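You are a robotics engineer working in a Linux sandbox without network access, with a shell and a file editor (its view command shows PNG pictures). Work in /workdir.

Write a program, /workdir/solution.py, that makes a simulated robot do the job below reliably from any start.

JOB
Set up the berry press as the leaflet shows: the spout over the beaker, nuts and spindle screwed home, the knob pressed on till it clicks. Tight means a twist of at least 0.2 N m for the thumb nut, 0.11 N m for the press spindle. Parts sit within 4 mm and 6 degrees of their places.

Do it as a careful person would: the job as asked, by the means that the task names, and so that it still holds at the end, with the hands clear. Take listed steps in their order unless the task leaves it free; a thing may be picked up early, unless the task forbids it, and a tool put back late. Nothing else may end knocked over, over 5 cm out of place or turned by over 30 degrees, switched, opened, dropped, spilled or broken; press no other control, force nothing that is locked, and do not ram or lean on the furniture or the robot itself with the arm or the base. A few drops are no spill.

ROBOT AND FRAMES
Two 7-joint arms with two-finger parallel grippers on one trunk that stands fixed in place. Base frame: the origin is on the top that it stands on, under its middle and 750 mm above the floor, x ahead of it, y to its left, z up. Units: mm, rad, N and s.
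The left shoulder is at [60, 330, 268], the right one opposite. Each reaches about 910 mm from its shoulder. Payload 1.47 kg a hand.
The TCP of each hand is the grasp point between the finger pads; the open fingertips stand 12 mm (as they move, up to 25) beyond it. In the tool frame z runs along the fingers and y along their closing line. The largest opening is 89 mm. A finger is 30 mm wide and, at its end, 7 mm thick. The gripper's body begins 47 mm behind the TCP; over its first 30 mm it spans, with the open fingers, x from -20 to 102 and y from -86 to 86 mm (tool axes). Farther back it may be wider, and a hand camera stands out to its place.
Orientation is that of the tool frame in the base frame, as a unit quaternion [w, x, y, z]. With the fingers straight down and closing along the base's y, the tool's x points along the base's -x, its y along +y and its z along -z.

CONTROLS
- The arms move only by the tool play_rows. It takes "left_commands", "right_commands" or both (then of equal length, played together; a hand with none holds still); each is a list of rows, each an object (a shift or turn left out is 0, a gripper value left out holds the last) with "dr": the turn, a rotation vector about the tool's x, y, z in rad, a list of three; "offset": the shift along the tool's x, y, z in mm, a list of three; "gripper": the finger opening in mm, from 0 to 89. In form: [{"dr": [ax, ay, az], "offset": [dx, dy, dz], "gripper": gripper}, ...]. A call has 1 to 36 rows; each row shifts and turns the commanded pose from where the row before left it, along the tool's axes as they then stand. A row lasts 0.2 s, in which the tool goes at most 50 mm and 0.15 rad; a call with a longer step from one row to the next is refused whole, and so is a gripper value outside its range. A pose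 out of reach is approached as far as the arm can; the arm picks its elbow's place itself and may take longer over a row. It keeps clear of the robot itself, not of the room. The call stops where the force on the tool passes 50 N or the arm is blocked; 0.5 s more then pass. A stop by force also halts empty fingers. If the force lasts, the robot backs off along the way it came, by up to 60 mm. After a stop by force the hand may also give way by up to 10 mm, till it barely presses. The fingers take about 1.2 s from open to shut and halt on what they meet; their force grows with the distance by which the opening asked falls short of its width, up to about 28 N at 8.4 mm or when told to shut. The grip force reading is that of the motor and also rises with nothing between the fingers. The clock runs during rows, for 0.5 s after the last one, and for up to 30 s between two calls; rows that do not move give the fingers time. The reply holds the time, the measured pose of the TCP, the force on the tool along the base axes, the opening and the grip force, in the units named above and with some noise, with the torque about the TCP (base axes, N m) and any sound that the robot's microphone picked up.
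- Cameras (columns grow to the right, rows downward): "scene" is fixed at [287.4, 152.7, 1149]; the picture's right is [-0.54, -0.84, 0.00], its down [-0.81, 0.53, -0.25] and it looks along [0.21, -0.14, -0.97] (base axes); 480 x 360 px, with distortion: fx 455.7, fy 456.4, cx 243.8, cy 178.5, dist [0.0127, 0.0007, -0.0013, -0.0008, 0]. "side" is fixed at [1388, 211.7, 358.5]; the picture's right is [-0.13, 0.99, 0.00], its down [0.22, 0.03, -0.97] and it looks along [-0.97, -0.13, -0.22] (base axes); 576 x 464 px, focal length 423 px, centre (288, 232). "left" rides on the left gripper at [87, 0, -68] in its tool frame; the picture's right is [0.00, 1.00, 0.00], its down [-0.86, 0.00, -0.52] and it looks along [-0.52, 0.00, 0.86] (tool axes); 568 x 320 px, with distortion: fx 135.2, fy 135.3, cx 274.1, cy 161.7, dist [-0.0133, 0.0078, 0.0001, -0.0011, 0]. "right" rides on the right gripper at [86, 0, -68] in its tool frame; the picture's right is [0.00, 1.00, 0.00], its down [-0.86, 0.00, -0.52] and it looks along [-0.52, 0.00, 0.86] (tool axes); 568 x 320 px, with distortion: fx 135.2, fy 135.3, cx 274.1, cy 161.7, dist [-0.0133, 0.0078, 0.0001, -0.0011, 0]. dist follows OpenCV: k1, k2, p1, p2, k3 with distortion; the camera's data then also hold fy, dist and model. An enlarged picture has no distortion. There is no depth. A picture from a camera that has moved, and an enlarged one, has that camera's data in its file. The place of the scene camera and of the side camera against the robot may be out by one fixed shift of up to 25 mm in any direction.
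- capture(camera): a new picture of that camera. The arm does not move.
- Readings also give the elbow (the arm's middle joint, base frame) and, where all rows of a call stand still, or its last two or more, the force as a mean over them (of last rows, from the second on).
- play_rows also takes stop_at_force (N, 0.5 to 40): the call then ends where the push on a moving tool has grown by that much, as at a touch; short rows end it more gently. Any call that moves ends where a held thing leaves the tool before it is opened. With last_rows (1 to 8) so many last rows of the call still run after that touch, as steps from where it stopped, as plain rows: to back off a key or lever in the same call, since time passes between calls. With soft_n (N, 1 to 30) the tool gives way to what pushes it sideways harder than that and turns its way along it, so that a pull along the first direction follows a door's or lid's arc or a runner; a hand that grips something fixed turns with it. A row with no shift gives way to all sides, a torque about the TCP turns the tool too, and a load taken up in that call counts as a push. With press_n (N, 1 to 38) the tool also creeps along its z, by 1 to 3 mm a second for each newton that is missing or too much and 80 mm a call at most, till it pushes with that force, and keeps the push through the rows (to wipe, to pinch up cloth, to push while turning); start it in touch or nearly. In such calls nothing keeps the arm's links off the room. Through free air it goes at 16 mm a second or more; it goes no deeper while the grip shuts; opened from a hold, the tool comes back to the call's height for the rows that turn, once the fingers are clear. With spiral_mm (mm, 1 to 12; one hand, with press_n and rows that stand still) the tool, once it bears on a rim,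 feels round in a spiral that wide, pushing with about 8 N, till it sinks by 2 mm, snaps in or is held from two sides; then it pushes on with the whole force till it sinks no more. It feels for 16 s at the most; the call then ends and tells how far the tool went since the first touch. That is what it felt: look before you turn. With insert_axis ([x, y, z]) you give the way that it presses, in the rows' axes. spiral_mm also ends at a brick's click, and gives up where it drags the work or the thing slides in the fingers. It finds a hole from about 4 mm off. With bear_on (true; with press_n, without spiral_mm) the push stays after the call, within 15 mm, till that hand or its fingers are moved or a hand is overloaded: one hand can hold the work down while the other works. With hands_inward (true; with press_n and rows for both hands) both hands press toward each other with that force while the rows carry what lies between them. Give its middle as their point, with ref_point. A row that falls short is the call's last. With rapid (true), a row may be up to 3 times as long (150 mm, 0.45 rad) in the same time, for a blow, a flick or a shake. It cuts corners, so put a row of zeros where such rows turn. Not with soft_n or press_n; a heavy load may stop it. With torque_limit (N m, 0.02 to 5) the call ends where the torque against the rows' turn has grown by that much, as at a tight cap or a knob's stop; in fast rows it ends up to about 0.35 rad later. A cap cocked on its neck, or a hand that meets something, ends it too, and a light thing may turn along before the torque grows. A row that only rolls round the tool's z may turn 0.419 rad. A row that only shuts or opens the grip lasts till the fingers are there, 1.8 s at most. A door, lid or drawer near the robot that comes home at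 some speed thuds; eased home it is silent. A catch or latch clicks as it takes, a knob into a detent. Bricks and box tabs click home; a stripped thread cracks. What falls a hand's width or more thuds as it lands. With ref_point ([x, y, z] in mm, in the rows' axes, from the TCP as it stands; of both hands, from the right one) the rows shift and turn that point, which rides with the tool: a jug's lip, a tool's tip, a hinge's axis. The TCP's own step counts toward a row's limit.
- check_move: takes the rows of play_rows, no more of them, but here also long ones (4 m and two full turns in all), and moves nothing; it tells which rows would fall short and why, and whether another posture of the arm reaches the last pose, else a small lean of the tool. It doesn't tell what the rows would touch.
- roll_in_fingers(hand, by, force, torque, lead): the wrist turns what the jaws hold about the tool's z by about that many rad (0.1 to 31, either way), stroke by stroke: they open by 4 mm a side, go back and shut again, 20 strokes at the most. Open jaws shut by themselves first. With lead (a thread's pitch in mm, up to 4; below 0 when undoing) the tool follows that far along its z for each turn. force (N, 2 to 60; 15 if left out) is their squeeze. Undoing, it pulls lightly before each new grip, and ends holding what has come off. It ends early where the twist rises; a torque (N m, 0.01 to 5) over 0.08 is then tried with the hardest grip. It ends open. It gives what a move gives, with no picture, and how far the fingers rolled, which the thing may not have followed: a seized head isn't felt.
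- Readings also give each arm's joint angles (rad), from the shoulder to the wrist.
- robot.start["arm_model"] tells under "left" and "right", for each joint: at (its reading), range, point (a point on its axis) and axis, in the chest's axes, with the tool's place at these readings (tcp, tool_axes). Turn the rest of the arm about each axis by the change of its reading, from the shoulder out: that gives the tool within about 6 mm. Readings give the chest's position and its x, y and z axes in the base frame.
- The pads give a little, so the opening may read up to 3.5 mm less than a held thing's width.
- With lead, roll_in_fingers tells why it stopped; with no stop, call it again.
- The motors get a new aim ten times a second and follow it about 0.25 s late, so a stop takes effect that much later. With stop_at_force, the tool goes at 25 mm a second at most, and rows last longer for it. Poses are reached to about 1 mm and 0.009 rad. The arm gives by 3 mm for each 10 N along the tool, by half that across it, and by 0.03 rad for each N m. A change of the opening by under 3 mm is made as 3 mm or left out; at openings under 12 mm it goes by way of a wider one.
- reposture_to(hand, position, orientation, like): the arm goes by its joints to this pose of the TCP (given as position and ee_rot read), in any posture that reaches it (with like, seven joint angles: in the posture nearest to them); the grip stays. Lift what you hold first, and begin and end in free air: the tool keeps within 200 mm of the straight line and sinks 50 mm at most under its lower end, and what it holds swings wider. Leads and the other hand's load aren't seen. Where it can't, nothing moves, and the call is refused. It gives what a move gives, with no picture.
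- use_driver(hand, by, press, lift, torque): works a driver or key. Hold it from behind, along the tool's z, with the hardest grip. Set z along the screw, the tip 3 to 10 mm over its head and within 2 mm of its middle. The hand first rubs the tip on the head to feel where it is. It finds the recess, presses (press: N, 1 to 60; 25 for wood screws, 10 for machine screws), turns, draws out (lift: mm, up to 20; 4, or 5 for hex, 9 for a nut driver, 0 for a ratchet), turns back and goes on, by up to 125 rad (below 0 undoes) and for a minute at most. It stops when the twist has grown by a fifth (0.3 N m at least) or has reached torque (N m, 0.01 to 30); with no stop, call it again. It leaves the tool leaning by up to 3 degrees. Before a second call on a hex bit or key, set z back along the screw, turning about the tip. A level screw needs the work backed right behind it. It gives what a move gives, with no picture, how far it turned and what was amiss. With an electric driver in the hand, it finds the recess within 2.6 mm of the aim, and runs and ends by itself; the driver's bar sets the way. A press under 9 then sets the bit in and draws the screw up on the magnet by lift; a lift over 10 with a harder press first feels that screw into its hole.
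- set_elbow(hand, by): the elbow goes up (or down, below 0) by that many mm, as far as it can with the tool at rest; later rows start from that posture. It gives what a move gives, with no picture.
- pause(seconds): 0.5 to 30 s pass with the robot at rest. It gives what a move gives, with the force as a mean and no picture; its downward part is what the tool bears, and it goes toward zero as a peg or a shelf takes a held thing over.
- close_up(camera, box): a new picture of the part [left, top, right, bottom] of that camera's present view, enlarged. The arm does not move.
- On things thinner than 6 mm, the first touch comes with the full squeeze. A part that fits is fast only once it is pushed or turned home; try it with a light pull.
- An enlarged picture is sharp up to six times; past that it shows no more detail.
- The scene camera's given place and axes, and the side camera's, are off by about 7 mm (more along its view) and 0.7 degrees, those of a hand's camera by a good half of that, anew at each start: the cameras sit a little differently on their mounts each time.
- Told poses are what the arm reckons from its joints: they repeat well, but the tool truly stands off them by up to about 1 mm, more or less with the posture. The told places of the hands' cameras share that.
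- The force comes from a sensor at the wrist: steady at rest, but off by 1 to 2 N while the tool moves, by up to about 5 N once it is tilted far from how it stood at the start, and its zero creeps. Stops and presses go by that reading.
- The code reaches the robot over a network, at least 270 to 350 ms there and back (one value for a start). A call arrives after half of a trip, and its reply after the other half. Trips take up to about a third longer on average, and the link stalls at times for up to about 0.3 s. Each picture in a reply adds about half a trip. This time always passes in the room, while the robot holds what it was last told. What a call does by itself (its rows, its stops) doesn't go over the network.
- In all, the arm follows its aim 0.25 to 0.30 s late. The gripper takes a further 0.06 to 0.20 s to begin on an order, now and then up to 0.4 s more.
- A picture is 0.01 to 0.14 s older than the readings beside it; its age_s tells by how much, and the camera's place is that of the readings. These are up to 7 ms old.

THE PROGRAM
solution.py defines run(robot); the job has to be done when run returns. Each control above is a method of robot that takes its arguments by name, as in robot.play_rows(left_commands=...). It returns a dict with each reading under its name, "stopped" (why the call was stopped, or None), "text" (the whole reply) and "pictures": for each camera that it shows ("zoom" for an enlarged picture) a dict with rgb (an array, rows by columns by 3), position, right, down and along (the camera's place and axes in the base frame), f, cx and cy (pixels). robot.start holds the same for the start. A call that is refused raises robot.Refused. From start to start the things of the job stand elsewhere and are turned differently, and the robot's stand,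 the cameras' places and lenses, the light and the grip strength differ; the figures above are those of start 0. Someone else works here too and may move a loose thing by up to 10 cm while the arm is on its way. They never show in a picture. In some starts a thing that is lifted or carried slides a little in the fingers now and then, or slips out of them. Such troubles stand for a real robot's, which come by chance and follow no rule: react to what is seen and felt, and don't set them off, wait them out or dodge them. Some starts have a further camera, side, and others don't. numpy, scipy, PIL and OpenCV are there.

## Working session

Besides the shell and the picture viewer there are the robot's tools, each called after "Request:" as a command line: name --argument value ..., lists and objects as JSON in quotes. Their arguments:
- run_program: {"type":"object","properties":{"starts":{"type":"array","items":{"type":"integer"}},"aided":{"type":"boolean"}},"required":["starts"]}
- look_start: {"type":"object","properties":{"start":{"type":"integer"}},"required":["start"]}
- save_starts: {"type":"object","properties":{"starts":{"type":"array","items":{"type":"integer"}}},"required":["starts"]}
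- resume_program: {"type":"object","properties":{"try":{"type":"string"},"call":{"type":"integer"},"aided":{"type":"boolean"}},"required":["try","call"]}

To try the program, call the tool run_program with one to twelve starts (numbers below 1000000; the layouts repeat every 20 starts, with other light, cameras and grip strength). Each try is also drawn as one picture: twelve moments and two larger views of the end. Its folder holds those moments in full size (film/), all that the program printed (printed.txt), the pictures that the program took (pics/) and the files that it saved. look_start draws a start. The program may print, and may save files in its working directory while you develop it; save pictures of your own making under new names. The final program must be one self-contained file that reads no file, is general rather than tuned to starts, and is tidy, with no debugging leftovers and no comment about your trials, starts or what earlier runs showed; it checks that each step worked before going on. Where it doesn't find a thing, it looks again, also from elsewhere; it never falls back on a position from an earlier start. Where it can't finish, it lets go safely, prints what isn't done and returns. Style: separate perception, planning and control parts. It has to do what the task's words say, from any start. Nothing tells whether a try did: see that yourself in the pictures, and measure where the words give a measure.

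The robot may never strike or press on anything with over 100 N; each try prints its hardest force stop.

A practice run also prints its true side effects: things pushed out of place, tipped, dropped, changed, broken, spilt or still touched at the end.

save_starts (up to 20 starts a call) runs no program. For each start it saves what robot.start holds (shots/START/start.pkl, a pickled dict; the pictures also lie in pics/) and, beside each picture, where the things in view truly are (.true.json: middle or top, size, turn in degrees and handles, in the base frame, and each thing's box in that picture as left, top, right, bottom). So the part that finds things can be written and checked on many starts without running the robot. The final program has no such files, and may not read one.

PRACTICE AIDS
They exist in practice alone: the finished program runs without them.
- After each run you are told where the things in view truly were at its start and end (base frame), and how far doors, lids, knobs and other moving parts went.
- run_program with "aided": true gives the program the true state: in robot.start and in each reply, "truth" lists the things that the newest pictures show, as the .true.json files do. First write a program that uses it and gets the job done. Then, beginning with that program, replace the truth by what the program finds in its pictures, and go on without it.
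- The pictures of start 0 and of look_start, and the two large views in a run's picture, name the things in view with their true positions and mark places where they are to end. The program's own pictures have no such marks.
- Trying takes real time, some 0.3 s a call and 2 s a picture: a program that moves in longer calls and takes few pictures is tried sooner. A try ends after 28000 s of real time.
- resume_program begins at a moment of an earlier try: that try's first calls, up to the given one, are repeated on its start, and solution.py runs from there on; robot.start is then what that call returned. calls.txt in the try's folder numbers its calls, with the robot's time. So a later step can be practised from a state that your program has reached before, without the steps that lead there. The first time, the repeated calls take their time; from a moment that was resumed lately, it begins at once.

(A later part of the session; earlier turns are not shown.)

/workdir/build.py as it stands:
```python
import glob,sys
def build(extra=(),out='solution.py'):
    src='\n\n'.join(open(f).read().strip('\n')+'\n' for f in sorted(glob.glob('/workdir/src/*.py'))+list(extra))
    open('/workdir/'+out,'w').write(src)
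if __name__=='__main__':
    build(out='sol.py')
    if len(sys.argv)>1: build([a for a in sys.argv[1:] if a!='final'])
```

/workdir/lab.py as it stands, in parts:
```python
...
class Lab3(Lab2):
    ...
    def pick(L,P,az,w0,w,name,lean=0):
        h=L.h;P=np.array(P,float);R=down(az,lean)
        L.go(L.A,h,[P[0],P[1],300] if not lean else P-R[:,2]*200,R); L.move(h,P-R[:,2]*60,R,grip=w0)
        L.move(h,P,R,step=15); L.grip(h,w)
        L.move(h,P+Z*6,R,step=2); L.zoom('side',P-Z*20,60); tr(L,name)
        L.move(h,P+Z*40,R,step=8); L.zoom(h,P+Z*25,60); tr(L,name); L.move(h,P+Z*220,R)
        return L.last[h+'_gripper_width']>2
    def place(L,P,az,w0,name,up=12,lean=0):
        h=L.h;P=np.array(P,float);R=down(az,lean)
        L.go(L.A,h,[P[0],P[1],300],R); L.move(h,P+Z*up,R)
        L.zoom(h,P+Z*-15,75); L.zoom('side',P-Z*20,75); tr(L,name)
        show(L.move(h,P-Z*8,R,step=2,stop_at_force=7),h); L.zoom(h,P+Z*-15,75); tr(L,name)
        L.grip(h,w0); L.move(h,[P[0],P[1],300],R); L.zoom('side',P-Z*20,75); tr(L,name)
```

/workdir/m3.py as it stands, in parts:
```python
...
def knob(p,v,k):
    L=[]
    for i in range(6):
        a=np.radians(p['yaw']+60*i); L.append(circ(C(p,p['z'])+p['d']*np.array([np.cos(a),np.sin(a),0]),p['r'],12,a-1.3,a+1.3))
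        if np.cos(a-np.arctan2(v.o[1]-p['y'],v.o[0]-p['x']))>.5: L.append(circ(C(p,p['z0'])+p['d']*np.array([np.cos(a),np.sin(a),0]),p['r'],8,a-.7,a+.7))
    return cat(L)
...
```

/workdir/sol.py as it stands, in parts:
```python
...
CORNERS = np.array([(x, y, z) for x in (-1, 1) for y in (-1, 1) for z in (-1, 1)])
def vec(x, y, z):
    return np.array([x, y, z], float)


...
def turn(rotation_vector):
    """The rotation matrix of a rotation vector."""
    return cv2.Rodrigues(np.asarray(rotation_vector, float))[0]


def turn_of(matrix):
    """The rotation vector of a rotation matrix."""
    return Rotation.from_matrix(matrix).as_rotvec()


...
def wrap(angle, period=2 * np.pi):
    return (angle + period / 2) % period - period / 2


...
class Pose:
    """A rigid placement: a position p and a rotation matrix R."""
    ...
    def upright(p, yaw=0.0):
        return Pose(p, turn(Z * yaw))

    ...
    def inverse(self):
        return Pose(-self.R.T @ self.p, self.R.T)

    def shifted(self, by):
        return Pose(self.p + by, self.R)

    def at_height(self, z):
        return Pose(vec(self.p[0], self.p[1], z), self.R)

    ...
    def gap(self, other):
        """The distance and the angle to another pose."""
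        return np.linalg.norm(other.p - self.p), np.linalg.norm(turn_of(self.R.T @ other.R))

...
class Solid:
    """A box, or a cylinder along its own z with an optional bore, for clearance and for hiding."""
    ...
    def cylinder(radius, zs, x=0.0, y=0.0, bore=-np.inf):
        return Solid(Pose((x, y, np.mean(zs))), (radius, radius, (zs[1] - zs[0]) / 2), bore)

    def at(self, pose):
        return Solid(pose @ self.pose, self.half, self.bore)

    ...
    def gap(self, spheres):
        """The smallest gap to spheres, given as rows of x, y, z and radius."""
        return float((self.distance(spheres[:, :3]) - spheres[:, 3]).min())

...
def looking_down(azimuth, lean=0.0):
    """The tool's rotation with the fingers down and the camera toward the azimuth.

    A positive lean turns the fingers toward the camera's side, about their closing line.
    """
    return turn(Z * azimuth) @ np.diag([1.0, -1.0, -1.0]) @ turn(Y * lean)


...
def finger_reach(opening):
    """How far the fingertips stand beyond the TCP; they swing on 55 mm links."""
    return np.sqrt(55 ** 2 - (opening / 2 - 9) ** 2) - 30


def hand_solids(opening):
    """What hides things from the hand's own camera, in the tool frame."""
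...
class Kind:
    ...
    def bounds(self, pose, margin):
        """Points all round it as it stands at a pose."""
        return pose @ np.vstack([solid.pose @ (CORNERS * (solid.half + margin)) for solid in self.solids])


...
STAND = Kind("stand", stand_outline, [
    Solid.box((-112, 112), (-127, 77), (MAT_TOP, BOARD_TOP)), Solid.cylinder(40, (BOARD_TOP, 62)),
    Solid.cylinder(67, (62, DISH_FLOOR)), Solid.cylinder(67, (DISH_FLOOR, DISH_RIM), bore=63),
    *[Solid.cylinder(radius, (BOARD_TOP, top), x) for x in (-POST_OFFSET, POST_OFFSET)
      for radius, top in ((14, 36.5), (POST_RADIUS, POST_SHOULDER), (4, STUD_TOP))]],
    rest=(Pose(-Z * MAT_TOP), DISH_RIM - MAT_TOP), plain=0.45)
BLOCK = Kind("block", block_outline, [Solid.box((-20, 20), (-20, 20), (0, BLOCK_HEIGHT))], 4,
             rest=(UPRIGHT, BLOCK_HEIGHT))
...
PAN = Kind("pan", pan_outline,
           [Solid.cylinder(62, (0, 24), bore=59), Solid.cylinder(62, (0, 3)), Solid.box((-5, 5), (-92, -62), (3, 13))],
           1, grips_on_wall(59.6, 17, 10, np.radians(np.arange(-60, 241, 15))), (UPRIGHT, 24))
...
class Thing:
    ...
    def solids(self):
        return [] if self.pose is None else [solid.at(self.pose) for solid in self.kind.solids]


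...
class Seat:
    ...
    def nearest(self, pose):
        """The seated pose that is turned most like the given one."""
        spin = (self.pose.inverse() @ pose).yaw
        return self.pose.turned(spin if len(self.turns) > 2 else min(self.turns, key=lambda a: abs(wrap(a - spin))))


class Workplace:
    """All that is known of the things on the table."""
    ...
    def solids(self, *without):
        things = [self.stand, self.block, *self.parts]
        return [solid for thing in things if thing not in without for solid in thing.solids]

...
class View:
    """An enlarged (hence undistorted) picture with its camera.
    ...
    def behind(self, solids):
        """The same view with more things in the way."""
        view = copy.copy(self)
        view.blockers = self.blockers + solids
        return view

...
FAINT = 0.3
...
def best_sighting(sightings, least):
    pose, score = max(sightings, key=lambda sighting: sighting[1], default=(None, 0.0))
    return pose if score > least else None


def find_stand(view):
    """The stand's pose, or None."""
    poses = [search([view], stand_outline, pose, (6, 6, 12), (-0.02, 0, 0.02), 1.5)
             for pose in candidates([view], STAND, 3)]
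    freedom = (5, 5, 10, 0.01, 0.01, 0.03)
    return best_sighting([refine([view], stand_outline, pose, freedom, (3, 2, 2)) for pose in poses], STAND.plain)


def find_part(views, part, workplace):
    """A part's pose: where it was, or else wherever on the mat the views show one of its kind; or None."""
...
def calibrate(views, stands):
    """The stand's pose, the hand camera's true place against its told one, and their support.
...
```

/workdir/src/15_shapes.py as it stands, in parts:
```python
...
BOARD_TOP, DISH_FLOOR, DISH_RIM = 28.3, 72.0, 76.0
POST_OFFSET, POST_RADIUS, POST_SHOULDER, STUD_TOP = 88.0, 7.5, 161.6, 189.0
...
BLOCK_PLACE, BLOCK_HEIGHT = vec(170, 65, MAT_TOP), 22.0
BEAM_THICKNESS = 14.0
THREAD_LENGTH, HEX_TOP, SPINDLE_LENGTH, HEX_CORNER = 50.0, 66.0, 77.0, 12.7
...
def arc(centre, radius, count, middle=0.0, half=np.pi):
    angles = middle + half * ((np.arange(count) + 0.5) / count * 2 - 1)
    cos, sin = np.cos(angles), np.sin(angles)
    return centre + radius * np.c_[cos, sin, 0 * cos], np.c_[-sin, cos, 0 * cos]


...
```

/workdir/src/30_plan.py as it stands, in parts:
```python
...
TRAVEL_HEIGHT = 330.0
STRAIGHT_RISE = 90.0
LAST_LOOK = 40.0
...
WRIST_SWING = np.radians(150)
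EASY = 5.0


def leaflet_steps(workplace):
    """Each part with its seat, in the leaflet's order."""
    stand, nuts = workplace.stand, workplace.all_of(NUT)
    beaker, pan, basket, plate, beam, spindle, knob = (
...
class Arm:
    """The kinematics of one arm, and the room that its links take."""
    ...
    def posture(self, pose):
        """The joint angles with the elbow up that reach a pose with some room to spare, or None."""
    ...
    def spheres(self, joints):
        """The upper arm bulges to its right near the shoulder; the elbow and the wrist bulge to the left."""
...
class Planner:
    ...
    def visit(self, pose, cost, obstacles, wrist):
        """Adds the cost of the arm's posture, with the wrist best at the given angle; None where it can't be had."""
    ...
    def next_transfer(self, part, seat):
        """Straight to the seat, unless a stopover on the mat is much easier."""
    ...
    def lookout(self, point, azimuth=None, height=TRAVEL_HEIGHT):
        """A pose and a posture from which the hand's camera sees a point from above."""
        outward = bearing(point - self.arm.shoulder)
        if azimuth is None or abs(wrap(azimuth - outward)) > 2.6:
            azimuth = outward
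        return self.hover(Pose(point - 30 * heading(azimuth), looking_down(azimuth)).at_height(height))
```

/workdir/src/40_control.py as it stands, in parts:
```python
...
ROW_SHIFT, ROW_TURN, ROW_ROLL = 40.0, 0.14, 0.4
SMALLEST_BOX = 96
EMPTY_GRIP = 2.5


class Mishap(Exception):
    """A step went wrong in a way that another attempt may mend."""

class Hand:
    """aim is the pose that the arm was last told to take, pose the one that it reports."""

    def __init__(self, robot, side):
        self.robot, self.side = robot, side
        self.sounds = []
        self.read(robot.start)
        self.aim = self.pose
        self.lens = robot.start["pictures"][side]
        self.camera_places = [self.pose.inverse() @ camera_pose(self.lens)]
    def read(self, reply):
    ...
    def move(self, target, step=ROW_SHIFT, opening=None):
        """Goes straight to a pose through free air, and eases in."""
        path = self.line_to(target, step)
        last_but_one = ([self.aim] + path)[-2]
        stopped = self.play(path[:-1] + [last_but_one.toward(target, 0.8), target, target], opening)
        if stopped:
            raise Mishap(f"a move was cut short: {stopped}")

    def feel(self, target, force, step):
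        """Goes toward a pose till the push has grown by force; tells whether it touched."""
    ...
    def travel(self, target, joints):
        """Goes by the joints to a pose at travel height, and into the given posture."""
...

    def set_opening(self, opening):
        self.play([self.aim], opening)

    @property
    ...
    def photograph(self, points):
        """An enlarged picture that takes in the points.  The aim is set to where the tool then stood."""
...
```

```bash
cd /workdir && python3 - <<'E'
def sub(f,a,b):
    s=open(f).read(); assert s.count(a)==1,(f,a,s.count(a)); open(f,'w').write(s.replace(a,b))
f='src/40_control.py'
sub(f,'''class Hand:
''','''class Failure(Exception):
    """A step went wrong for good."""


class Hand:
''')
sub(f,'''    def set_opening(self, opening):
        self.play([self.aim], opening)
''','''    def roll(self, angle, pace, centre, pitch=0.0, **options):
        """Rolls the tool about its z through a centre, along a thread's pitch; gives why it stopped, or None."""
        centre = self.aim.inverse() @ centre
        angles = np.linspace(0, angle, int(np.ceil(abs(angle) / pace)) + 1)[1:]
        return self.play([self.aim @ Pose(centre - turn(Z * a) @ centre + Z * pitch * a / (2 * np.pi), turn(Z * a))
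                          for a in angles], **options)

    def set_opening(self, opening):
        self.play([self.aim], opening)

    def holds(self, width):
        return abs(self.opening - width) < min(GRIP_TOLERANCE, width / 2)

    def rise(self, height, step=ROW_SHIFT):
        if self.aim.p[2] < height - 1:
            self.move(self.aim.at_height(height), step)
''')
sub(f,'EMPTY_GRIP = 2.5\n','GRIP_TOLERANCE = 4.0\n')
E
cat > src/50_scout.py <<'E'
# ======================================================================================
# The job: looking round
# ======================================================================================


def ring(centre, radius):
    return arc(centre, radius, 16)[0]


class Scout:
    """Takes the pictures, and keeps what is known of the workplace up to date."""

    def __init__(self, hand, planner):
        self.hand, self.planner, self.workplace = hand, planner, planner.workplace
        self.mount = Pose()

    def view(self, points):
        picture = self.hand.photograph(points)
        return View(picture, self.mount, [solid.at(self.hand.aim) for solid in hand_solids(self.hand.opening)])

    def go_over(self, point, azimuth=None, height=TRAVEL_HEIGHT):
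        pose, joints = self.planner.lookout(point, azimuth, height)
        if pose is not None:
            self.hand.travel(pose, joints)

    def spot_stand(self):
        """The stand's rough pose, from the scene camera or else from the hand's."""
        robot = self.hand.robot
        height, width = np.shape(robot.start["pictures"]["scene"]["rgb"])[:2]
        for point in (vec(350, 350, 0), vec(450, 100, 0), vec(400, -150, 0), vec(600, 300, 0)):
            pose = find_stand(View(robot.close_up(camera="scene", box=[0, 0, width, height])["pictures"]["zoom"]))
            if pose is None:
                self.go_over(point, height=400)
                pose = find_stand(self.view(ring(point, 300)))
            if pose is not None:
                return Pose.upright(pose.p * [1, 1, 0], pose.yaw)
        raise Failure("the stand of the press is nowhere to be seen")

    def measure_stand(self):
        """Finds the stand, and learns from three views of it how the hand's camera sits on its mount."""
        for swing in (0.0, 0.4, -0.4):
            rough, views = self.spot_stand(), []
            middle = rough @ vec(0, -25, 0)
            for side in (0, np.pi, -np.pi / 2):
                self.go_over(middle, rough.yaw + side + swing, 280)
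                views.append(self.view(np.vstack([ring(middle + Z * BOARD_TOP, 150), ring(rough.p + Z * STUD_TOP, 100)])))
            stands = [find_stand(view) for view in views]
            if None not in stands:
                stand, mount, score = calibrate(views, stands)
                if score > STAND.plain:
                    self.workplace.stand.pose, self.mount = stand, mount
                    self.workplace.block.pose = stand @ Pose(BLOCK_PLACE)
                    return
        raise Failure("the stand of the press can't be measured")

    def sweep(self, lookouts):
        """Views of the mat from lookouts, which are given in the stand's frame by a point and an azimuth."""
        stand, views = self.workplace.stand.pose, []
        for x, y, azimuth in lookouts:
            self.go_over(stand @ vec(x, y, 0), stand.yaw + azimuth)
            centre = Pose.upright(stand @ vec(x, y, 30), self.hand.aim.yaw)
            views += [self.view(centre @ (CORNERS * (120, 170, 0) + X * ahead)) for ahead in (70, -150)]
        return views

    def survey(self, wanted):
        """Finds the loose parts, from more and more lookouts till those wanted are all seen."""
        unseen = self.workplace.loose_parts
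        for lookouts in SWEEPS:
            views = self.sweep(lookouts)
            self.place_block(views)
            for part in unseen:
                part.pose = find_part(views, part, self.workplace)
            unseen = [part for part in unseen if part.pose is None]
            if not any(part in unseen for part in wanted):
                return

    def place_block(self, views):
        block = self.workplace.block
        views = [view.behind(self.workplace.solids(block)) for view in views]
        block.pose = best_sighting([locate_part(views, BLOCK, block.pose)], BLOCK.plain) or block.pose

    def search(self, part):
        """Looks for a part round its last place, and then all over the mat."""
        if part.pose is not None:
            self.go_over(part.pose.p, height=max(TRAVEL_HEIGHT, part.pose.p[2] + 170))
            part.pose = find_part([self.view(part.kind.bounds(part.pose, 110))], part, self.workplace)
        if part.pose is None:
            self.survey([part])
        if part.pose is None:
            raise Mishap(f"the {part.kind.name} is nowhere to be seen")

    def close_look(self, part):
        """A part's pose as seen from where the hand is, or None if it isn't near its known place."""
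        view = self.view(part.kind.bounds(part.pose, 12)).behind(self.workplace.solids(part))
        return best_sighting([locate_part([view], part.kind, part.pose)], part.kind.plain - 0.1)

    def line_up(self, part, transfer):
        """Sees how the held part sits in the hand; gives the pose that it is to take in its seat."""
        seat, kind = transfer.seat, part.kind
        view = self.view(np.vstack([kind.bounds(part.pose, 10), kind.bounds(seat.nearest(part.pose), 20)]))
        turned_over = abs(transfer.pick.pose.R[2, 2] - transfer.place.pose.R[2, 2]) > 0.3
        seen = locate_in_hand([view.behind(self.workplace.solids(part))], kind, part.pose, transfer.grip,
                              self.hand.aim, turned_over)
        part.pose = best_sighting([seen], FAINT) or part.pose
        return locate_seat([view.behind(self.workplace.solids(seat.base))], seat) @ seat.nearest(part.pose)
E
cat > src/60_job.py <<'E'
# ======================================================================================
# The job: putting the press together
# ======================================================================================

ROUNDS_PER_PART = 9
TOUCH = 4.0
NUDGES = [(0, 0), (0, 0), (1.3, 0), (-1.3, 0), (0, 1.3), (0, -1.3)]
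STROKE_OPENING = 38.0
RISING_TWIST = 0.08
HARDEST_PRESS = 44.0


class Fitter:
    """Brings parts to their seats and makes them fast.  held is the held part's pose in the tool frame."""

    def __init__(self, hand, planner, scout):
        self.hand, self.planner, self.scout = hand, planner, scout
        self.held = None

    def fit(self, part, seat):
        lost, trouble = part.pose is None, "it took too many moves"
        for _ in range(ROUNDS_PER_PART):
            transfer = None
            try:
                if lost:
                    self.scout.search(part)
                lost, transfer = False, self.planner.next_transfer(part, seat)
                if transfer is None:
                    raise Mishap("no grip on it is within reach")
                self.pick_up(part, transfer)
                self.set_down(part, transfer)
                if transfer.seat is seat:
                    self.finish(part, transfer)
                    part.fitted = True
                    return
                self.let_go(transfer.grip)
                self.withdraw(transfer.place)
            except Mishap as mishap:
                print(f"{part.kind.name}: {mishap}")
                lost, trouble = True, str(mishap)
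                self.recover(part, transfer)
        raise Failure(f"{part.kind.name}: {trouble}")

    def approach(self, visit, height, opening=None):
        """Goes to a height above a visit's pose, feeling its way where things are near."""
        self.hand.travel(visit.hover, visit.joints)
        self.hand.move(visit.pose.shifted(Z * STRAIGHT_RISE), opening=opening)
        if self.hand.feel(visit.pose.shifted(Z * height), 1.5 * TOUCH, 5):
            raise Mishap("something is in the way")

    def withdraw(self, visit):
        self.hand.rise(visit.pose.p[2] + STRAIGHT_RISE, 20)
        self.hand.move(visit.hover)

    def check_grip(self, grip):
        if not self.hand.holds(grip.width):
            self.held = None
            raise Mishap("it isn't in the fingers")

    def pick_up(self, part, transfer):
        hand, grip = self.hand, transfer.grip
        self.approach(transfer.pick, LAST_LOOK, grip.opening)
        seen = self.scout.close_look(part)
        if seen is None:
            raise Mishap("it isn't where it was")
        grasp, part.pose = seen @ part.pose.inverse() @ transfer.pick.pose, seen
        hand.move(grasp.shifted(Z * LAST_LOOK))
        if hand.feel(grasp, 1.5 * TOUCH, 3):
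            raise Mishap("the fingers met something on the way down")
        hand.set_opening(0)
        self.check_grip(grip)
        self.held = grip.pose.inverse()
        hand.rise(grasp.p[2] + STRAIGHT_RISE, 12)
        self.check_grip(grip)
        hand.move(transfer.pick.hover, 25)
        self.check_grip(grip)

    def set_down(self, part, transfer):
        """Lines the part up with its seat by sight and lowers it by touch, till it goes all the way in."""
        hand, seat = self.hand, transfer.seat
        self.approach(transfer.place, seat.entry + 20)
        for nudge in NUDGES:
            self.check_grip(transfer.grip)
            part.pose = hand.aim @ self.held
            goal = self.look_and_aim(part, transfer).shifted(vec(*nudge, 0))
            above = (goal @ self.held.inverse()).shifted(Z * (seat.entry + 20))
            hand.move(above)
            short = self.lower(goal, seat)
            self.check_grip(transfer.grip)
            if seat.entry == 0 or abs(short) < max(seat.entry / 2, 2.2):
                part.pose = goal
                return
            hand.move(above, 10)
        raise Mishap("it doesn't go into its seat")

    def look_and_aim(self, part, transfer):
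        before = part.pose
        tool = self.hand.aim
        goal = self.scout.line_up(part, transfer)
        self.held = (self.hand.aim if part.pose is not before else tool).inverse() @ part.pose
        return goal

    def lower(self, goal, seat):
        """Lowers the held part till it stops; gives how far it then stands above its goal."""
        hand, tool = self.hand, goal @ self.held.inverse()
        short = np.inf
        hand.feel(tool.shifted(Z * (seat.entry + 5)), TOUCH, 3)
        for _ in range(4):
            hand.feel(tool.shifted(-Z * 8), TOUCH, 1.5)
            before, short = short, hand.pose.p[2] - tool.p[2]
            if short < 1.5 or before - short < 1:
                break
        return short

    def let_go(self, grip):
        self.held = None
        self.hand.set_opening(grip.opening)

    def finish(self, part, transfer):
        """Makes a part fast that has just been set down in its seat, and sees that it is in place."""
        hand, seat = self.hand, transfer.seat
        first_sound = len(hand.sounds)
        if seat.thread:
            self.screw_home(part, seat.thread, transfer.grip)
        self.let_go(transfer.grip)
        hand.rise(hand.aim.p[2] + LAST_LOOK + 20, 15)
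        self.inspect(part, seat)
        if seat.clicks:
            self.press_home(part, first_sound)
        hand.rise(transfer.place.pose.p[2] + STRAIGHT_RISE)
        hand.rise(transfer.place.hover.p[2]) if seat.thread or seat.clicks else hand.move(transfer.place.hover)

    def inspect(self, part, seat):
        seen = self.scout.close_look(part)
        if seen is None:
            raise Mishap("it isn't to be seen in its seat")
        distance, angle = part.pose.gap(seen)
        if distance > 3.2 or (len(seat.turns) <= 2 and angle > np.radians(4)):
            part.pose = seen
            raise Mishap("it sits off its place")
        part.pose = Pose.upright(seen.p, seen.yaw).at_height(part.pose.p[2])

    def screw_home(self, part, thread, grip):
        """Turns the held part down its thread, stroke by stroke, till it takes the twist."""
        hand, start, sunk = self.hand, part.pose, 0.0
        self.held = None
        while sunk < thread.travel + 3 * thread.pitch:
            wrist = hand.joints[6]
            stopped = hand.roll(wrist + WRIST_SWING, thread.pace, start.p, thread.pitch, torque_limit=RISING_TWIST)
            sunk += (wrist - hand.joints[6]) * thread.pitch / (2 * np.pi)
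            part.pose = start.shifted(-Z * min(sunk, thread.travel))
            slack = self.regrip(part, grip)
            if stopped and self.tighten(start.p, slack + thread.torque):
                if sunk < thread.travel - 3.5:
                    raise Failure(f"{part.kind.name}: it jams on its thread")
                part.pose = (hand.aim @ grip.pose.inverse()).at_height(start.p[2] - thread.travel)
                return
        raise Failure(f"{part.kind.name}: it turns and never gets tight")

    def regrip(self, part, grip):
        """Opens, turns back by sixths of a turn and shuts again; gives the twist that is read with nothing held."""
        hand = self.hand
        hand.set_opening(STROKE_OPENING)
        hand.aim = hand.pose
        hand.play([Pose(part.pose.p + Z * grip.pose.p[2], looking_down(hand.aim.yaw))])
        sixths = np.floor((WRIST_SWING + 0.1 - hand.joints[6]) / (np.pi / 3))
        hand.roll(-sixths * np.pi / 3, ROW_ROLL, hand.aim.p)
        slack = hand.torque[2]
        hand.set_opening(0)
        self.check_grip(grip)
        return slack

    def tighten(self, centre, twist):
        """Turns on in small steps; tells whether the twist was reached."""
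        for _ in range(12):
            self.hand.roll(0.035, ROW_ROLL, centre)
            if self.hand.torque[2] >= twist:
                return True
        return False

    def press_home(self, knob, first_sound):
        """Presses on the knob with the shut fingertips, harder and harder, till it clicks."""
        hand = self.hand
        touch = Pose(knob.pose.p + Z * (KNOB_HEIGHT + finger_reach(0)), looking_down(hand.aim.yaw))
        hand.move(touch.shifted(Z * 25))
        hand.set_opening(0)
        unloaded = hand.force[2]
        hand.feel(touch.shifted(-Z * 6), TOUCH, 2)
        while not hand.heard_click(first_sound) and hand.force[2] - unloaded < HARDEST_PRESS \
                and hand.aim.p[2] > touch.p[2] - 20:
            if hand.play([hand.aim.shifted(-Z * (1.5 if hand.force[2] - unloaded < 35 else 0.7))]):
                break
        hand.move(touch.shifted(Z * 25), 8)
        if not hand.heard_click(first_sound):
            raise Failure("knob: it doesn't click")

    def recover(self, part, transfer):
        """Puts a held part back where it came from, and takes the empty hand up."""
        hand = self.hand
        if transfer is None:
            return
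        if self.held is not None:
            hand.rise(min(hand.aim.p[2] + STRAIGHT_RISE, TRAVEL_HEIGHT + 30), 15)
            hand.rise(TRAVEL_HEIGHT)
            self.approach(transfer.pick, 20)
            hand.feel(transfer.pick.pose.shifted(-Z * 5), TOUCH, 2)
            part.pose = transfer.pick.pose @ transfer.grip.pose.inverse()
        self.let_go(transfer.grip)
        self.get_clear()

    def get_clear(self):
        hand = self.hand
        hand.rise(min(hand.aim.p[2] + STRAIGHT_RISE, TRAVEL_HEIGHT + 30), 20)
        hover, _ = self.planner.hover(hand.aim)
        hand.move(hover) if hover else hand.rise(TRAVEL_HEIGHT)


def park_other_arm(robot, chest):
    """Takes the right arm out of the way; gives the solids that the left one has to keep clear of."""
    hand, arm = Hand(robot, "right"), Arm(robot.start["arm_model"]["right"], chest)
    parking = Pose((330, -560, 420), looking_down(-0.7))
    joints = arm.posture(parking)
    hand.rise(400)
    hand.travel(parking, joints)
    upper_arm = [Solid.cylinder(r, (z - r, z + r), x, y) for x, y, z, r in arm.spheres(joints)[:5]]
    return upper_arm + [Solid.cylinder(63, (0, 320), *arm.shoulder[:2]),
                        Solid.cylinder(35, (0, 1200), 25, 0), Solid.cylinder(60, (0, 120), 25, 0)]


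def run(robot):
    chest = Pose(robot.start["chest position"], np.array(robot.start["chest axes"], float).T)
    workplace, hand = Workplace(), Hand(robot, "left")
    planner = Planner(Arm(robot.start["arm_model"]["left"], chest), workplace)
    scout = Scout(hand, planner)
    fitter = Fitter(hand, planner, scout)
    steps = leaflet_steps(workplace)
    try:
        workplace.robot_solids = park_other_arm(robot, chest)
        hand.rise(TRAVEL_HEIGHT)
        scout.measure_stand()
        scout.survey(workplace.parts)
        for part, seat in steps:
            fitter.fit(part, seat)
            print(f"{part.kind.name}: in place")
    except (Mishap, Failure, robot.Refused) as trouble:
        print(f"Stopped: {trouble}")
        print("Not done:", ", ".join(part.kind.name for part, _ in steps if not part.fitted))
        hand.set_opening(min(hand.opening + 12, 89))
        fitter.get_clear()
E
python3 - <<'E'
def sub(f,a,b):
    s=open(f).read(); assert s.count(a)==1,(f,a,s.count(a)); open(f,'w').write(s.replace(a,b))
import os; os.chdir('/workdir')
sub('src/15_shapes.py','BEAM_THICKNESS = 14.0','BEAM_THICKNESS, KNOB_HEIGHT = 14.0, 26.0')
sub('src/40_control.py','''    def rise(self''','''    def heard_click(self, since):
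        return any("snap" in sound or "click" in sound for sound in self.sounds[since:])

    def rise(self''')
sub('src/30_plan.py','''EASY = 5.0
''','''EASY = 5.0
# Lookouts over the mat, in the stand's frame: x, y and the side that the camera is on.
SWEEPS = [[(x, -95, -np.pi / 2) for x in (0, -290, 290)],
          [(-130, 0, np.pi), (-300, -30, np.pi), (130, 0, 0), (300, -30, 0), (0, -170, 0)],
          [(x, y, -np.pi / 2) for y in (-170, 20) for x in (-360, -150, 150, 360)]]
''')
E
cat > x_dbg.py <<'E'
# ---- development logging (not part of the final program) ----
import time as _time
np.set_printoptions(precision=1, suppress=True, linewidth=200)
_N={'beaker':'juice beaker','pan':'juice pan','basket':'currant basket','plate':'pressing plate','beam':'cross beam','thumb nut':'thumb nut','spindle':'press spindle','knob':'star knob'}
_S={'truth':[], 't':0,'t0':_time.time()}
def _true(kind,near):
    c=[t for t in _S['truth'] if t['name']==_N.get(kind.name)]
    if not c: return None
    return min(c,key=lambda t:np.linalg.norm(np.array(t['centre'])-near.p))
def _cmp(kind,pose):
    t=_true(kind,pose)
    if t is None: return '-'
    mid=pose@vec(0,-15 if kind is PAN else 0,{'beaker':20,'pan':12,'basket':30,'plate':17.85,'beam':7,'thumb nut':8,'spindle':38.5,'knob':13}[kind.name])
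    y=''
    if kind.symmetry and pose.tilt<.3: y=' y%.1f'%np.degrees(wrap(pose.yaw-np.radians(t['yaw']),2*np.pi/kind.symmetry))
    return f"err{mid-np.array(t['centre'])}{y} tilt{np.degrees(pose.tilt):.1f}/{t['tilt']}"
_read=Hand.read
def _r(self,reply):
    if reply.get('truth'): _S['truth']=reply['truth']
    _S['t']=reply['time_s']
    if reply.get('heard'): print('   HEARD',reply['heard'],'t',_S['t'])
    return _read(self,reply)
Hand.read=_r
_ph=Hand.photograph
def _p(self,points):
    cu=self.robot.close_up
    class R:
        def close_up(s,**k):
            r=cu(**k)
            if r.get('truth'): _S['truth']=r['truth']
            return r
    rb=self.robot; self.robot=R()
    try: return _ph(self,points)
    finally: self.robot=rb
Hand.photograph=_p
_lp=locate_part
def locate_part(views,kind,pose):
    p,s=_lp(views,kind,pose)
    if _S.get('close'): print(f'  look {kind.name} s{s:.2f} d{p.p-pose.p} {_cmp(kind,p)}')
    return p,s
_cl=Scout.close_look
def _c(self,part):
    _S['close']=1
    try: return _cl(self,part)
    finally: _S['close']=0
Scout.close_look=_c
_lh=locate_in_hand
def locate_in_hand(views,kind,pose,grip,tool,to):
    p,s=_lh(views,kind,pose,grip,tool,to)
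    print(f'  hand s{s:.2f} d{(p.p-pose.p)} {np.degrees(turn_of(p.R@pose.R.T))} {_cmp(kind,p)}')
    return p,s
_ls=locate_seat
def locate_seat(views,seat):
    m=_ls(views,seat); print(f'  seat d{m@seat.pose.p-seat.pose.p} {np.degrees(m.yaw):.2f}'); return m
_lo=Fitter.lower
def _l(self,goal,seat):
    s=_lo(self,goal,seat); print(f'  lower short {s:.1f} F{self.hand.force} w{self.hand.opening}'); return s
Fitter.lower=_l
_nt=Planner.next_transfer
def _n(self,part,seat):
    r=_nt(self,part,seat)
    if r: print(f'> {part.kind.name} t{_S["t"]:.0f} {"" if r.seat is seat else "VIA" if r.seat is seat.via else "STOP"} at{part.pose.p} w{r.grip.width:.0f}/{r.grip.opening:.0f} lean{np.degrees(np.arccos(-r.pick.pose.R[2,2])):.0f} cost {r.grip.cost:.1f}+{r.pick.cost:.1f}+{r.place.cost:.1f}')
    return r
Planner.next_transfer=_n
_ro=Hand.roll
def _rl(self,angle,pace,centre,pitch=0.0,**o):
    j=self.joints[6]; s=_ro(self,angle,pace,centre,pitch,**o)
    if angle>0: print(f'   roll {j-self.joints[6]:.2f} z{self.pose.p[2]} F{self.force} T{self.torque[2]} w{self.opening}',(s or '')[-60:-40])
    return s
Hand.roll=_rl
_sv=Scout.survey
def _s(self,wanted):
    _sv(self,wanted); print('survey missing:',[p.kind.name for p in self.workplace.loose_parts if p.pose is None],'stand',self.workplace.stand.pose.p,'block',(self.workplace.stand.pose.inverse()@self.workplace.block.pose).p,'mount',self.mount.p,'t',_S['t'])
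Scout.survey=_s
_pr=Fitter.press_home
def _pp(self,knob,fs):
    pl=self.hand.play
    def play(*a,**k):
        s=pl(*a,**k); print('   press z',self.hand.pose.p[2],self.hand.force); return s
    self.hand.play=play
    try: _pr(self,knob,fs)
    finally: del self.hand.play
Fitter.press_home=_pp
E
python3 build.py x_dbg.py && python3 -c "import solution"
```

```text
(no output)
```

Request:
run_program --starts '[0]' --aided true

```text
start 0: the program ran to its end; ended at 1473 s after 848 calls; force stops 0; side effects: bp knob on the floor; picture: runs/019_start0/film.png
truly, at the start (base frame, mm): juice beaker middle [366.0, -248.0, 32.0], turned -33.0 degrees; juice pan middle [245.0, -53.0, 24.0], turned -135.0 degrees; currant basket middle [479.0, -131.0, 42.0], turned -125.0 degrees; pressing plate middle [686.0, 177.0, 30.0], turned -23.0 degrees; cross beam middle [549.0, 286.0, 19.0], turned 126.0 degrees; thumb nut middle [602.0, 98.0, 20.0], turned 153.0 degrees; thumb nut middle [701.0, 295.0, 20.0], turned 25.0 degrees; press spindle middle [561.0, 8.0, 22.0], turned 91.0 degrees; star knob middle [590.0, -52.0, 25.0], turned -42.0 degrees; nutcracker lever middle [190.0, 723.0, 218.0], turned to 95.0 degrees (shut 95.0, open 0.0); spinner lid middle [503.0, 649.0, 156.0], turned to -0.0 degrees (shut 0.0, open 100.0); spinner basket middle [499.0, 654.0, 80.0], turned to -0.0 degrees (shut 0.0, open 360.0); salad spinner middle [500.0, 667.0, 79.0], turned 45.0 degrees; nutcracker middle [269.0, 828.0, 41.0], turned 143.0 degrees; walnut middle [90.0, 674.0, 20.0], turned 46.0 degrees; walnut middle [62.0, 650.0, 20.0], turned 47.0 degrees
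truly, at the end (base frame, mm): juice beaker middle [462.0, 4.0, 44.0], turned -18.0 degrees; juice pan middle [406.0, 60.0, 84.0], turned 42.0 degrees; currant basket middle [397.0, 70.0, 106.0], turned -65.0 degrees; pressing plate middle [398.0, 70.0, 136.0], turned -9.0 degrees; cross beam middle [397.0, 71.0, 169.0], turned -135.0 degrees; thumb nut middle [334.0, 8.0, 184.0], turned 90.0 degrees; thumb nut middle [458.0, 133.0, 184.0], turned -111.0 degrees; press spindle middle [397.0, 71.0, 193.0], turned -53.0 degrees; star knob middle [1173.0, -1030.0, -737.0], turned -24.0 degrees; spinner lid middle [503.0, 649.0, 156.0], turned to -0.0 degrees (shut 0.0, open 100.0); spinner basket middle [499.0, 654.0, 80.0], turned to -0.0 degrees (shut 0.0, open 360.0)
truly, parts that move: nutcracker lever turns from 95 (shut) to 0 (open) degrees: 95 at the start, 95 to 95 on the way, 95 at the end; spinner lid turns from 0 (shut) to 100 (open) degrees: -0 at the start, -0 to -0 on the way, -0 at the end; spinner basket turns from 0 (shut) to 360 (open) degrees: -0 at the start, -0 to -0 on the way, -0 at the end; coffee mill crank turns from 0 (shut) to 360 (open) degrees: -0 at the start, -0 to -0 on the way, -0 at the end
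[-0.5  2.   0. ] err[1.2 0.1 0.2] y29.7 tilt2.0/1
  seat d[ 0.8 -0.4  0.1] 0.00
  lower short -0.4 F[ 0.3 -0.4  1.1] w24.9
> spindle t845  at[471.1 237.8  12.3] w22/40 lean0 cost 0.0+1.3+0.0
  look spindle s0.53 d[-1.1 -0.7 -0.1] err[ 0.   0.1 -0.3] y29.2 tilt0.0/0
  hand s0.42 d[ 0.2 -0.8 -2.9] [-0.   0.2  0.1] err[ 0.2 -0.7 -0.8] y29.8 tilt0.2/0
  seat d[-0.2 -0.5 -0.1] -0.01
  lower short 0.5 F[ 0.6 -1.8 -0.4] w21.6
   roll 5.29 z242.0 F[-0.3 -0.5  0.4] T-0.01 w21.6 
   roll 5.20 z235.9 F[0.5 0.2 0.3] T0.0 w21.6 
   roll 5.18 z232.3 F[ 0.  -0.6  0.2] T-0.02 w21.6 
   roll 5.21 z229.7 F[ 0.1 -0.2  0.3] T-0.02 w21.6 
   roll 3.72 z227.6 F[ 0.3  0.1 -0.2] T-0.11 w21.6 the amount asked; th
   roll 0.04 z228.3 F[-0.1 -0.3  0.4] T0.1 w21.6 
   roll 0.03 z228.3 F[-0.3 -0.3  0.3] T0.11 w21.6 
   roll 0.03 z228.3 F[ 0.1 -0.5  0.6] T0.13 w21.6 
   roll 0.03 z228.2 F[ 0.2 -0.2  0.3] T0.14 w21.6 
   roll 0.04 z228.2 F[ 0.1 -0.7  0.6] T0.16 w21.6 
   roll 0.03 z228.2 F[-0.3 -0.5  0.5] T0.19 w21.6 
  look spindle s0.43 d[ 0.2  0.2 -0.2] err[-0.1 -0.1  0.7] y-30.0 tilt0.0/0
spindle: in place
> knob t977  at[589.4 -52.1  12.1] w52/67 lean0 cost 0.0+0.1+0.2
  look knob s0.11 d[-1.5  3.  -0. ] err[-585.1  980.9  762. ] y-18.8 tilt0.0/180
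knob: it isn't where it was
survey missing: ['knob'] stand [396.3  71.3   0. ] block [169.9  66.4  11.8] mount [ 1.  -5.7  1.5] t 1049.8
knob: the knob is nowhere to be seen
survey missing: ['knob'] stand [396.3  71.3   0. ] block [169.7  66.6  11.8] mount [ 1.  -5.7  1.5] t 1109.2
knob: the knob is nowhere to be seen
survey missing: ['knob'] stand [396.3  71.3   0. ] block [169.8  66.2  11.9] mount [ 1.  -5.7  1.5] t 1168.0
knob: the knob is nowhere to be seen
survey missing: ['knob'] stand [396.3  71.3   0. ] block [169.9  66.3  12.3] mount [ 1.  -5.7  1.5] t 1228.2
knob: the knob is nowhere to be seen
survey missing: ['knob'] stand [396.3  71.3   0. ] block [169.6  66.3  12. ] mount [ 1.  -5.7  1.5] t 1288.6
knob: the knob is nowhere to be seen
survey missing: ['knob'] stand [396.3  71.3   0. ] block [169.9  66.2  12.1] mount [ 1.  -5.7  1.5] t 1347.8
knob: the knob is nowhere to be seen
survey missing: ['knob'] stand [396.3  71.3   0. ] block [169.5  66.7  11.6] mount [ 1.  -5.7  1.5] t 1407.6
knob: the knob is nowhere to be seen
survey missing: ['knob'] stand [396.3  71.3   0. ] block [169.7  66.2  11.9] mount [ 1.  -5.7  1.5] t 1465.2
knob: the knob is nowhere to be seen
Stopped: knob: the knob is nowhere to be seen
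Not done: knob
```

```bash
cd /workdir && head -c 7000 runs/019_start0/printed.txt; ls runs/019_start0/film
```

```text
survey missing: [] stand [396.3  71.3   0. ] block [170.1  66.7  12.2] mount [ 1.  -5.7  1.5] t 34.5
> beaker t34  at[ 365.1 -248.4   12. ] w45/60 lean0 cost 0.0+0.0+1.1
  look beaker s0.71 d[ 0.8  0.6 -0.5] err[-0.1  0.2 -0.5] tilt0.1/0
  hand s0.76 d[ 0.7 -0.6  0.2] [0.1 0.2 0. ] err[ 0.6  0.3 -0.5] tilt0.2/0
  seat d[0.2 0.1 0.2] 0.03
  lower short -0.2 F[-1.2  0.1  0.9] w45.9
  look beaker s0.83 d[-0.6 -0.  -0.4] err[ 0.5  0.  -0.1] tilt0.1/0
beaker: in place
> pan t103  at[256.7 -63.5  11.4] w5/18 lean0 cost 0.0+0.1+3.0
  look pan s0.67 d[ 0.3  0.4 -0.4] err[ 0.4 -0.6 -1. ] y5.6 tilt0.1/0
  hand s0.68 d[ 0.3 -0.2 -0.4] [ 0.2  0.  -1.9] err[ 0.8  0.  -1.5] y3.8 tilt0.2/0
  seat d[-0.7 -0.7  0.2] 0.09
  lower short -1.9 F[-0.6  0.2  0.6] w4.5
  look pan s0.72 d[ 0.6  0.5 -1.1] err[ 0.6  0.3 -0.9] y3.0 tilt0.0/0
pan: in place
> basket t148  at[ 478.1 -130.5   11.1] w5/18 lean0 cost 0.0+0.0+0.2
  look basket s0.87 d[ 1.2 -0.1 -0.4] err[ 0.2  0.4 -1.3] tilt0.1/0
  hand s0.76 d[-0.5 -0.1  1.1] [-0.2  0.1  0. ] err[-0.3  0.  -0.8] tilt0.2/1
  seat d[ 0.6  0.2 -0. ] 0.55
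  lower short -1.1 F[-0.2 -0.4 -1.4] w5.1
  look basket s0.72 d[ 1.3 -0.8 -1. ] err[ 0.1  0.5 -0.9] tilt0.1/0
basket: in place
> plate t190  at[685.6 177.2  11.8] w22/37 lean0 cost 0.0+0.5+1.2
  look plate s0.88 d[-0.1  0.1 -0.1] err[-0.6  0.2 -0.5] tilt0.1/0
  hand s0.73 d[0.1 0.  1.2] [-0.1 -0.1 -0. ] err[-0.8 -0.5 -0.8] tilt0.1/0
  seat d[-0.2  0.1 -0.3] -0.00
  lower short -0.5 F[-0.4 -0.2 -1.6] w21.9
  look plate s0.62 d[ 0.4  0.1 -0.1] err[ 0.3  0.6 -0.4] tilt0.1/0
plate: in place
> beam t234  at[548.9 286.8  11.8] w39/54 lean0 cost 0.0+0.7+0.5
  look beam s0.92 d[ 0.  -0.9 -0.2] err[-0.1 -0.1 -0.3] y-0.7 tilt0.2/0
   HEARD thud t 253.9
beam: a move was cut short: stopped in row 6 (left hand): the held thing left the tool; the commanded pose is now the measured one
> beam t274  at[547.8 285.9  11.7] w39/54 lean0 cost 0.0+0.7+0.5
  look beam s0.92 d[ 0.1 -0.5 -0. ] err[-0.1  0.4 -0.3] y-0.2 tilt0.2/0
  hand s0.76 d[ 0.1  0.4 -0.2] [ 0.2 -0.1 -0. ] err[-0.6 -0.4 -1.2] y-0.3 tilt0.2/0
  seat d[0. 0. 0.] 0.00
  lower short -0.1 F[-0.6 -0.2 -1.1] w39.3
  look beam s0.80 d[ 0.6 -0.1 -0.4] err[-0.1  0.1 -0.8] y-0.3 tilt0.1/0
beam: in place
> thumb nut t320  at[700.5 295.   11.9] w27/42 lean0 cost 0.0+1.0+1.0
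  look thumb nut s0.92 d[-0.1 -0.  -0.4] err[-0.5 -0.  -0.5] tilt0.0/0
thumb nut: a move was cut short: stopped in row 10 (left hand): the held thing left the tool; the commanded pose is now the measured one
> thumb nut t359  at[701.7 296.   11.8] w27/42 lean0 cost 0.0+1.1+1.0
  look thumb nut s0.91 d[ 0.  -0.2 -0.4] err[-0.3 -0.2 -0.6] tilt0.0/0
  hand s0.83 d[-1.2 -1.3 -0.9] [-0.   0.1  0. ] err[-0.7 -1.3 -1.9] tilt0.1/1
  seat d[-0.3 -0.1 -0.2] 0.06
  lower short 3.8 F[-0.7 -0.3  1. ] w25.5
  hand s0.85 d[1.  0.6 0.5] [0. 0. 0.] err[-0.8 -0.5 -0.8] tilt0.0/0
  seat d[-0.3 -0.2 -0.2] 0.07
  lower short 4.2 F[-0.8 -0.2  1.2] w25.5
  hand s0.84 d[-0.4 -0.7 -0.7] [-0.   0.1  0. ] err[-1.2 -1.  -1.9] tilt0.1/0
  seat d[-0.4 -0.2 -0.1] 0.04
  lower short 3.8 F[-0.8 -0.4  0.9] w25.5
  hand s0.84 d[0.2 0.9 0.9] [ 0.1 -0.1  0. ] err[-0.4 -0.4 -0.2] tilt0.1/0
  seat d[-0.5 -0.1 -0.2] 0.09
  lower short -0.1 F[-1.2 -1.2  1. ] w25.5
   roll 3.84 z210.4 F[-0.5 -0.3  0.1] T0.01 w25.5 
   roll 5.22 z209.5 F[-0.4 -0.4  0.5] T0.03 w27.6 
   roll 5.23 z208.7 F[0.8 1.2 0.6] T0.02 w27.6 
   roll 5.22 z207.6 F[1.3 1.2 0.7] T0.03 w25.5 
   roll 5.22 z206.4 F[-0.2 -0.3  0.1] T0.03 w27.6 
   roll 5.22 z204.9 F[1.2 1.8 0.6] T0.02 w27.6 
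   roll 5.23 z205.0 F[-0.8 -0.7  3.1] T0.03 w26.1 
   roll 5.24 z203.2 F[-0.4  0.3  0.7] T-0.02 w27.6 
   roll 0.16 z203.9 F[0.3 0.1 0.6] T0.0 w26.1 the amount asked; th
   roll 0.04 z203.9 F[0.3 0.  0.6] T0.01 w26.1 
   roll 0.03 z203.9 F[0.1 0.  0.6] T0.01 w26.1 
   roll 0.03 z203.9 F[-0.4 -0.7  0.8] T0.02 w26.1 
   roll 0.04 z203.9 F[-0.2 -0.2  0.7] T0.03 w26.1 
   roll 0.04 z203.8 F[-0.6 -0.6  1. ] T-0.05 w26.1 
   roll 0.03 z203.8 F[-0.3  0.   0.5] T0.09 w26.1 
   roll 0.03 z203.8 F[-0.2 -0.5  0.5] T0.12 w26.1 
   roll 0.04 z203.8 F[-0.9 -0.9  0.7] T-0.03 w26.1 
   roll 0.03 z203.8 F[-0.7 -0.4  1. ] T0.05 w25.5 
   roll 0.03 z203.8 F[ 0.  -0.3  0.6] T0.2 w25.5 
   roll 0.03 z203.8 F[-0.5 -0.6  0.9] T0.19 w25.5 
   roll 0.03 z204.1 F[-0.9 -0.7  0.4] T0.33 w25.5 
  look thumb nut s0.74 d[ 0.4 -0.1 -0.4] err[ 0.1 -0.3 -0.8] tilt0.0/0
thumb nut: in place
> thumb nut t545  at[601.6  98.1  11.9] w27/42 lean0 cost 0.0+0.2+0.9
  look thumb nut s0.94 d[-0.5 -0.1 -0.5] err[-0.9 -0.1 -0.5] tilt0.0/0
  hand s0.93 d[ 0.1 -0.2 -0.7] [-0.1  0.  -0. ] err[-0.6 -0.9 -1.7] tilt0.1/0
  seat d[ 0.2 -0.7 -0.3] 0.17
  lower short 4.1 F[-0.5 -0.2  0.8] w27.3
  hand s0.93 d[-0.6 -0.6 -0.1] [-0.2  0.1 -0. ] err[-1.1 -1.  -1.4] tilt0.2/1
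  seat d[-0.1 -1.2 -0.2] 0.15
  lower short 3.8 F[-0.7 -0.1  0.6] w27.3
  hand s0.93 d[0.7 0.5 0.2] [-0. -0.  0.] err[-1.1 -0.4 -1. ] tilt0.0/0
  seat d[ 0.1 -1.  -0.3] 0.12
  lower short 4.5 F[-0.7 -0.1  1. ] w27.3
  hand s0.93 d[-0.2  0.1 -0.6] [-0.1  0.   0. ] err[-0.5 -0.6 -0.9] tilt0.1/0
  seat d[ 0.1 -1.1 -0.2] 0.12
  lower short -1.2 F[ 0.  -1.4 -1.8] w26.7
   roll 4.25 z209.4 F[ 2.2 -2.  -1.1] T0.01 w26.7 
   roll 5.17 z209.7 F[0.9 2.4 0.7] T0.02 w27.9 
   roll 5.19 z207.9 F[3.4 0.  0.1] T0.02 w27.3 
   roll 5.20 z207.3 F[ 0.  -0.4  0.6] T-0.01 w26.1 
   roll 5.21 z206.5 F[ 0.3 -0.2  0.5] T0.01 w27.6 
   roll 5.20 z206.0 F[2.8 0.1 2.3] T0.02 w27.6 
   roll 5.19 z203.8 F[-0.3 -0.1  0.4] T-0.03 w26.1 
   roll 3.10 z203.9 F[ 0.6 -1.   0.8] T-0.09 w27.3 the amount asked; th
   roll 0.02 z204.0 F[ 0.4 -0.5  0.9] T0.39 w27.3 
  look thumb nut s0.87 d[ 0.5 -0.4 -0.4] err[ 0.6 -0.2 -0.8] tilt0.0/0
thumb nut: in place
> spindle t712 VIA at[522.   10.   18.1] w25/37 lean18 cost 0.0+3.2+2.4
  look spindle s0.46 d[-0.5 -2.6 -0.4] err[-1.2  0.2 -0.6] tilt84.5/85
spindle: a move was cut short: stopped in row 8 (left hand): the held thing left the tool; the commanded pose is now the measured one
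   HEARD thud t 733.3
> spindle t754 STOP at[524.2  -9.7  18. ] w12/24 lean0 cost 1.0+3.7+0.1
  look spindle s0.75 d[1.1 2.7 0.1] err[ 0.2  0.  -0.3] tilt84.5/85
  hand s0.52 d[-0.9  0.4  0.3] [-0.   0.  -0.4] err[-0.6  0.5 -1.1] tilt84.5/85
  seat d[0. 0. 0.] 0.00
  lower short -1.2 F[-0.2 -0.3  0.7] w13.5
> spindle t801 VIA at[586.  206.1  18. ] w25/37 lean18 cost 0.0+1.6+2.4
  look spindle s0.46 d[-0.3 -2.5 -0.2] err[-0.7 -0.1 -0.6] tilt84.5/85
  hand s0.64 d[-0.5 -0.5  1.6] [-0.5  2.   0. ] err[1.2 0.1 0.2] y29.7 tilt2.0/1
  seat d[ 0.8 -0.4  0.1] 0.00
  lower short -0.4 F[ 0.3 -0.4  1.1] w24.9
> spindle t845  at[471.1 237.8  12.3] w22/40 lean0 cost 0.0+1.3+0.0
  look spindle s0.53 d[-1.1 -0.7 -0.1] err[ 0.   0.1 -0.3] y29.2 tilt0.0/0
  hand s0.42 d[ 0.2 -0.8 -2.9] [-0.   0.2  0.1] err[ 0.2 -0.7 -0.8] y29.8 tilt0.2/0
  seat d[-0.2 -0.5 -0.1] -0.01
  lower short 0.5 F[ 0.6 -1.8 -0.4] w21.6
   roll 5.29 z242.0 F[-0.3 -0.5  0.4] T-0.01 w21.6 
   roll 5.20 z235.9 F[0.5 0.2 0.3] T0.0 w21.6 
   00_0s.png
01_60s.png
02_108s.png
03_162s.png
04_227s.png
05_352s.png
06_489s.png
07_750s.png
08_878s.png
09_1027s.png
10_1264s.png
11_1473s.png
```

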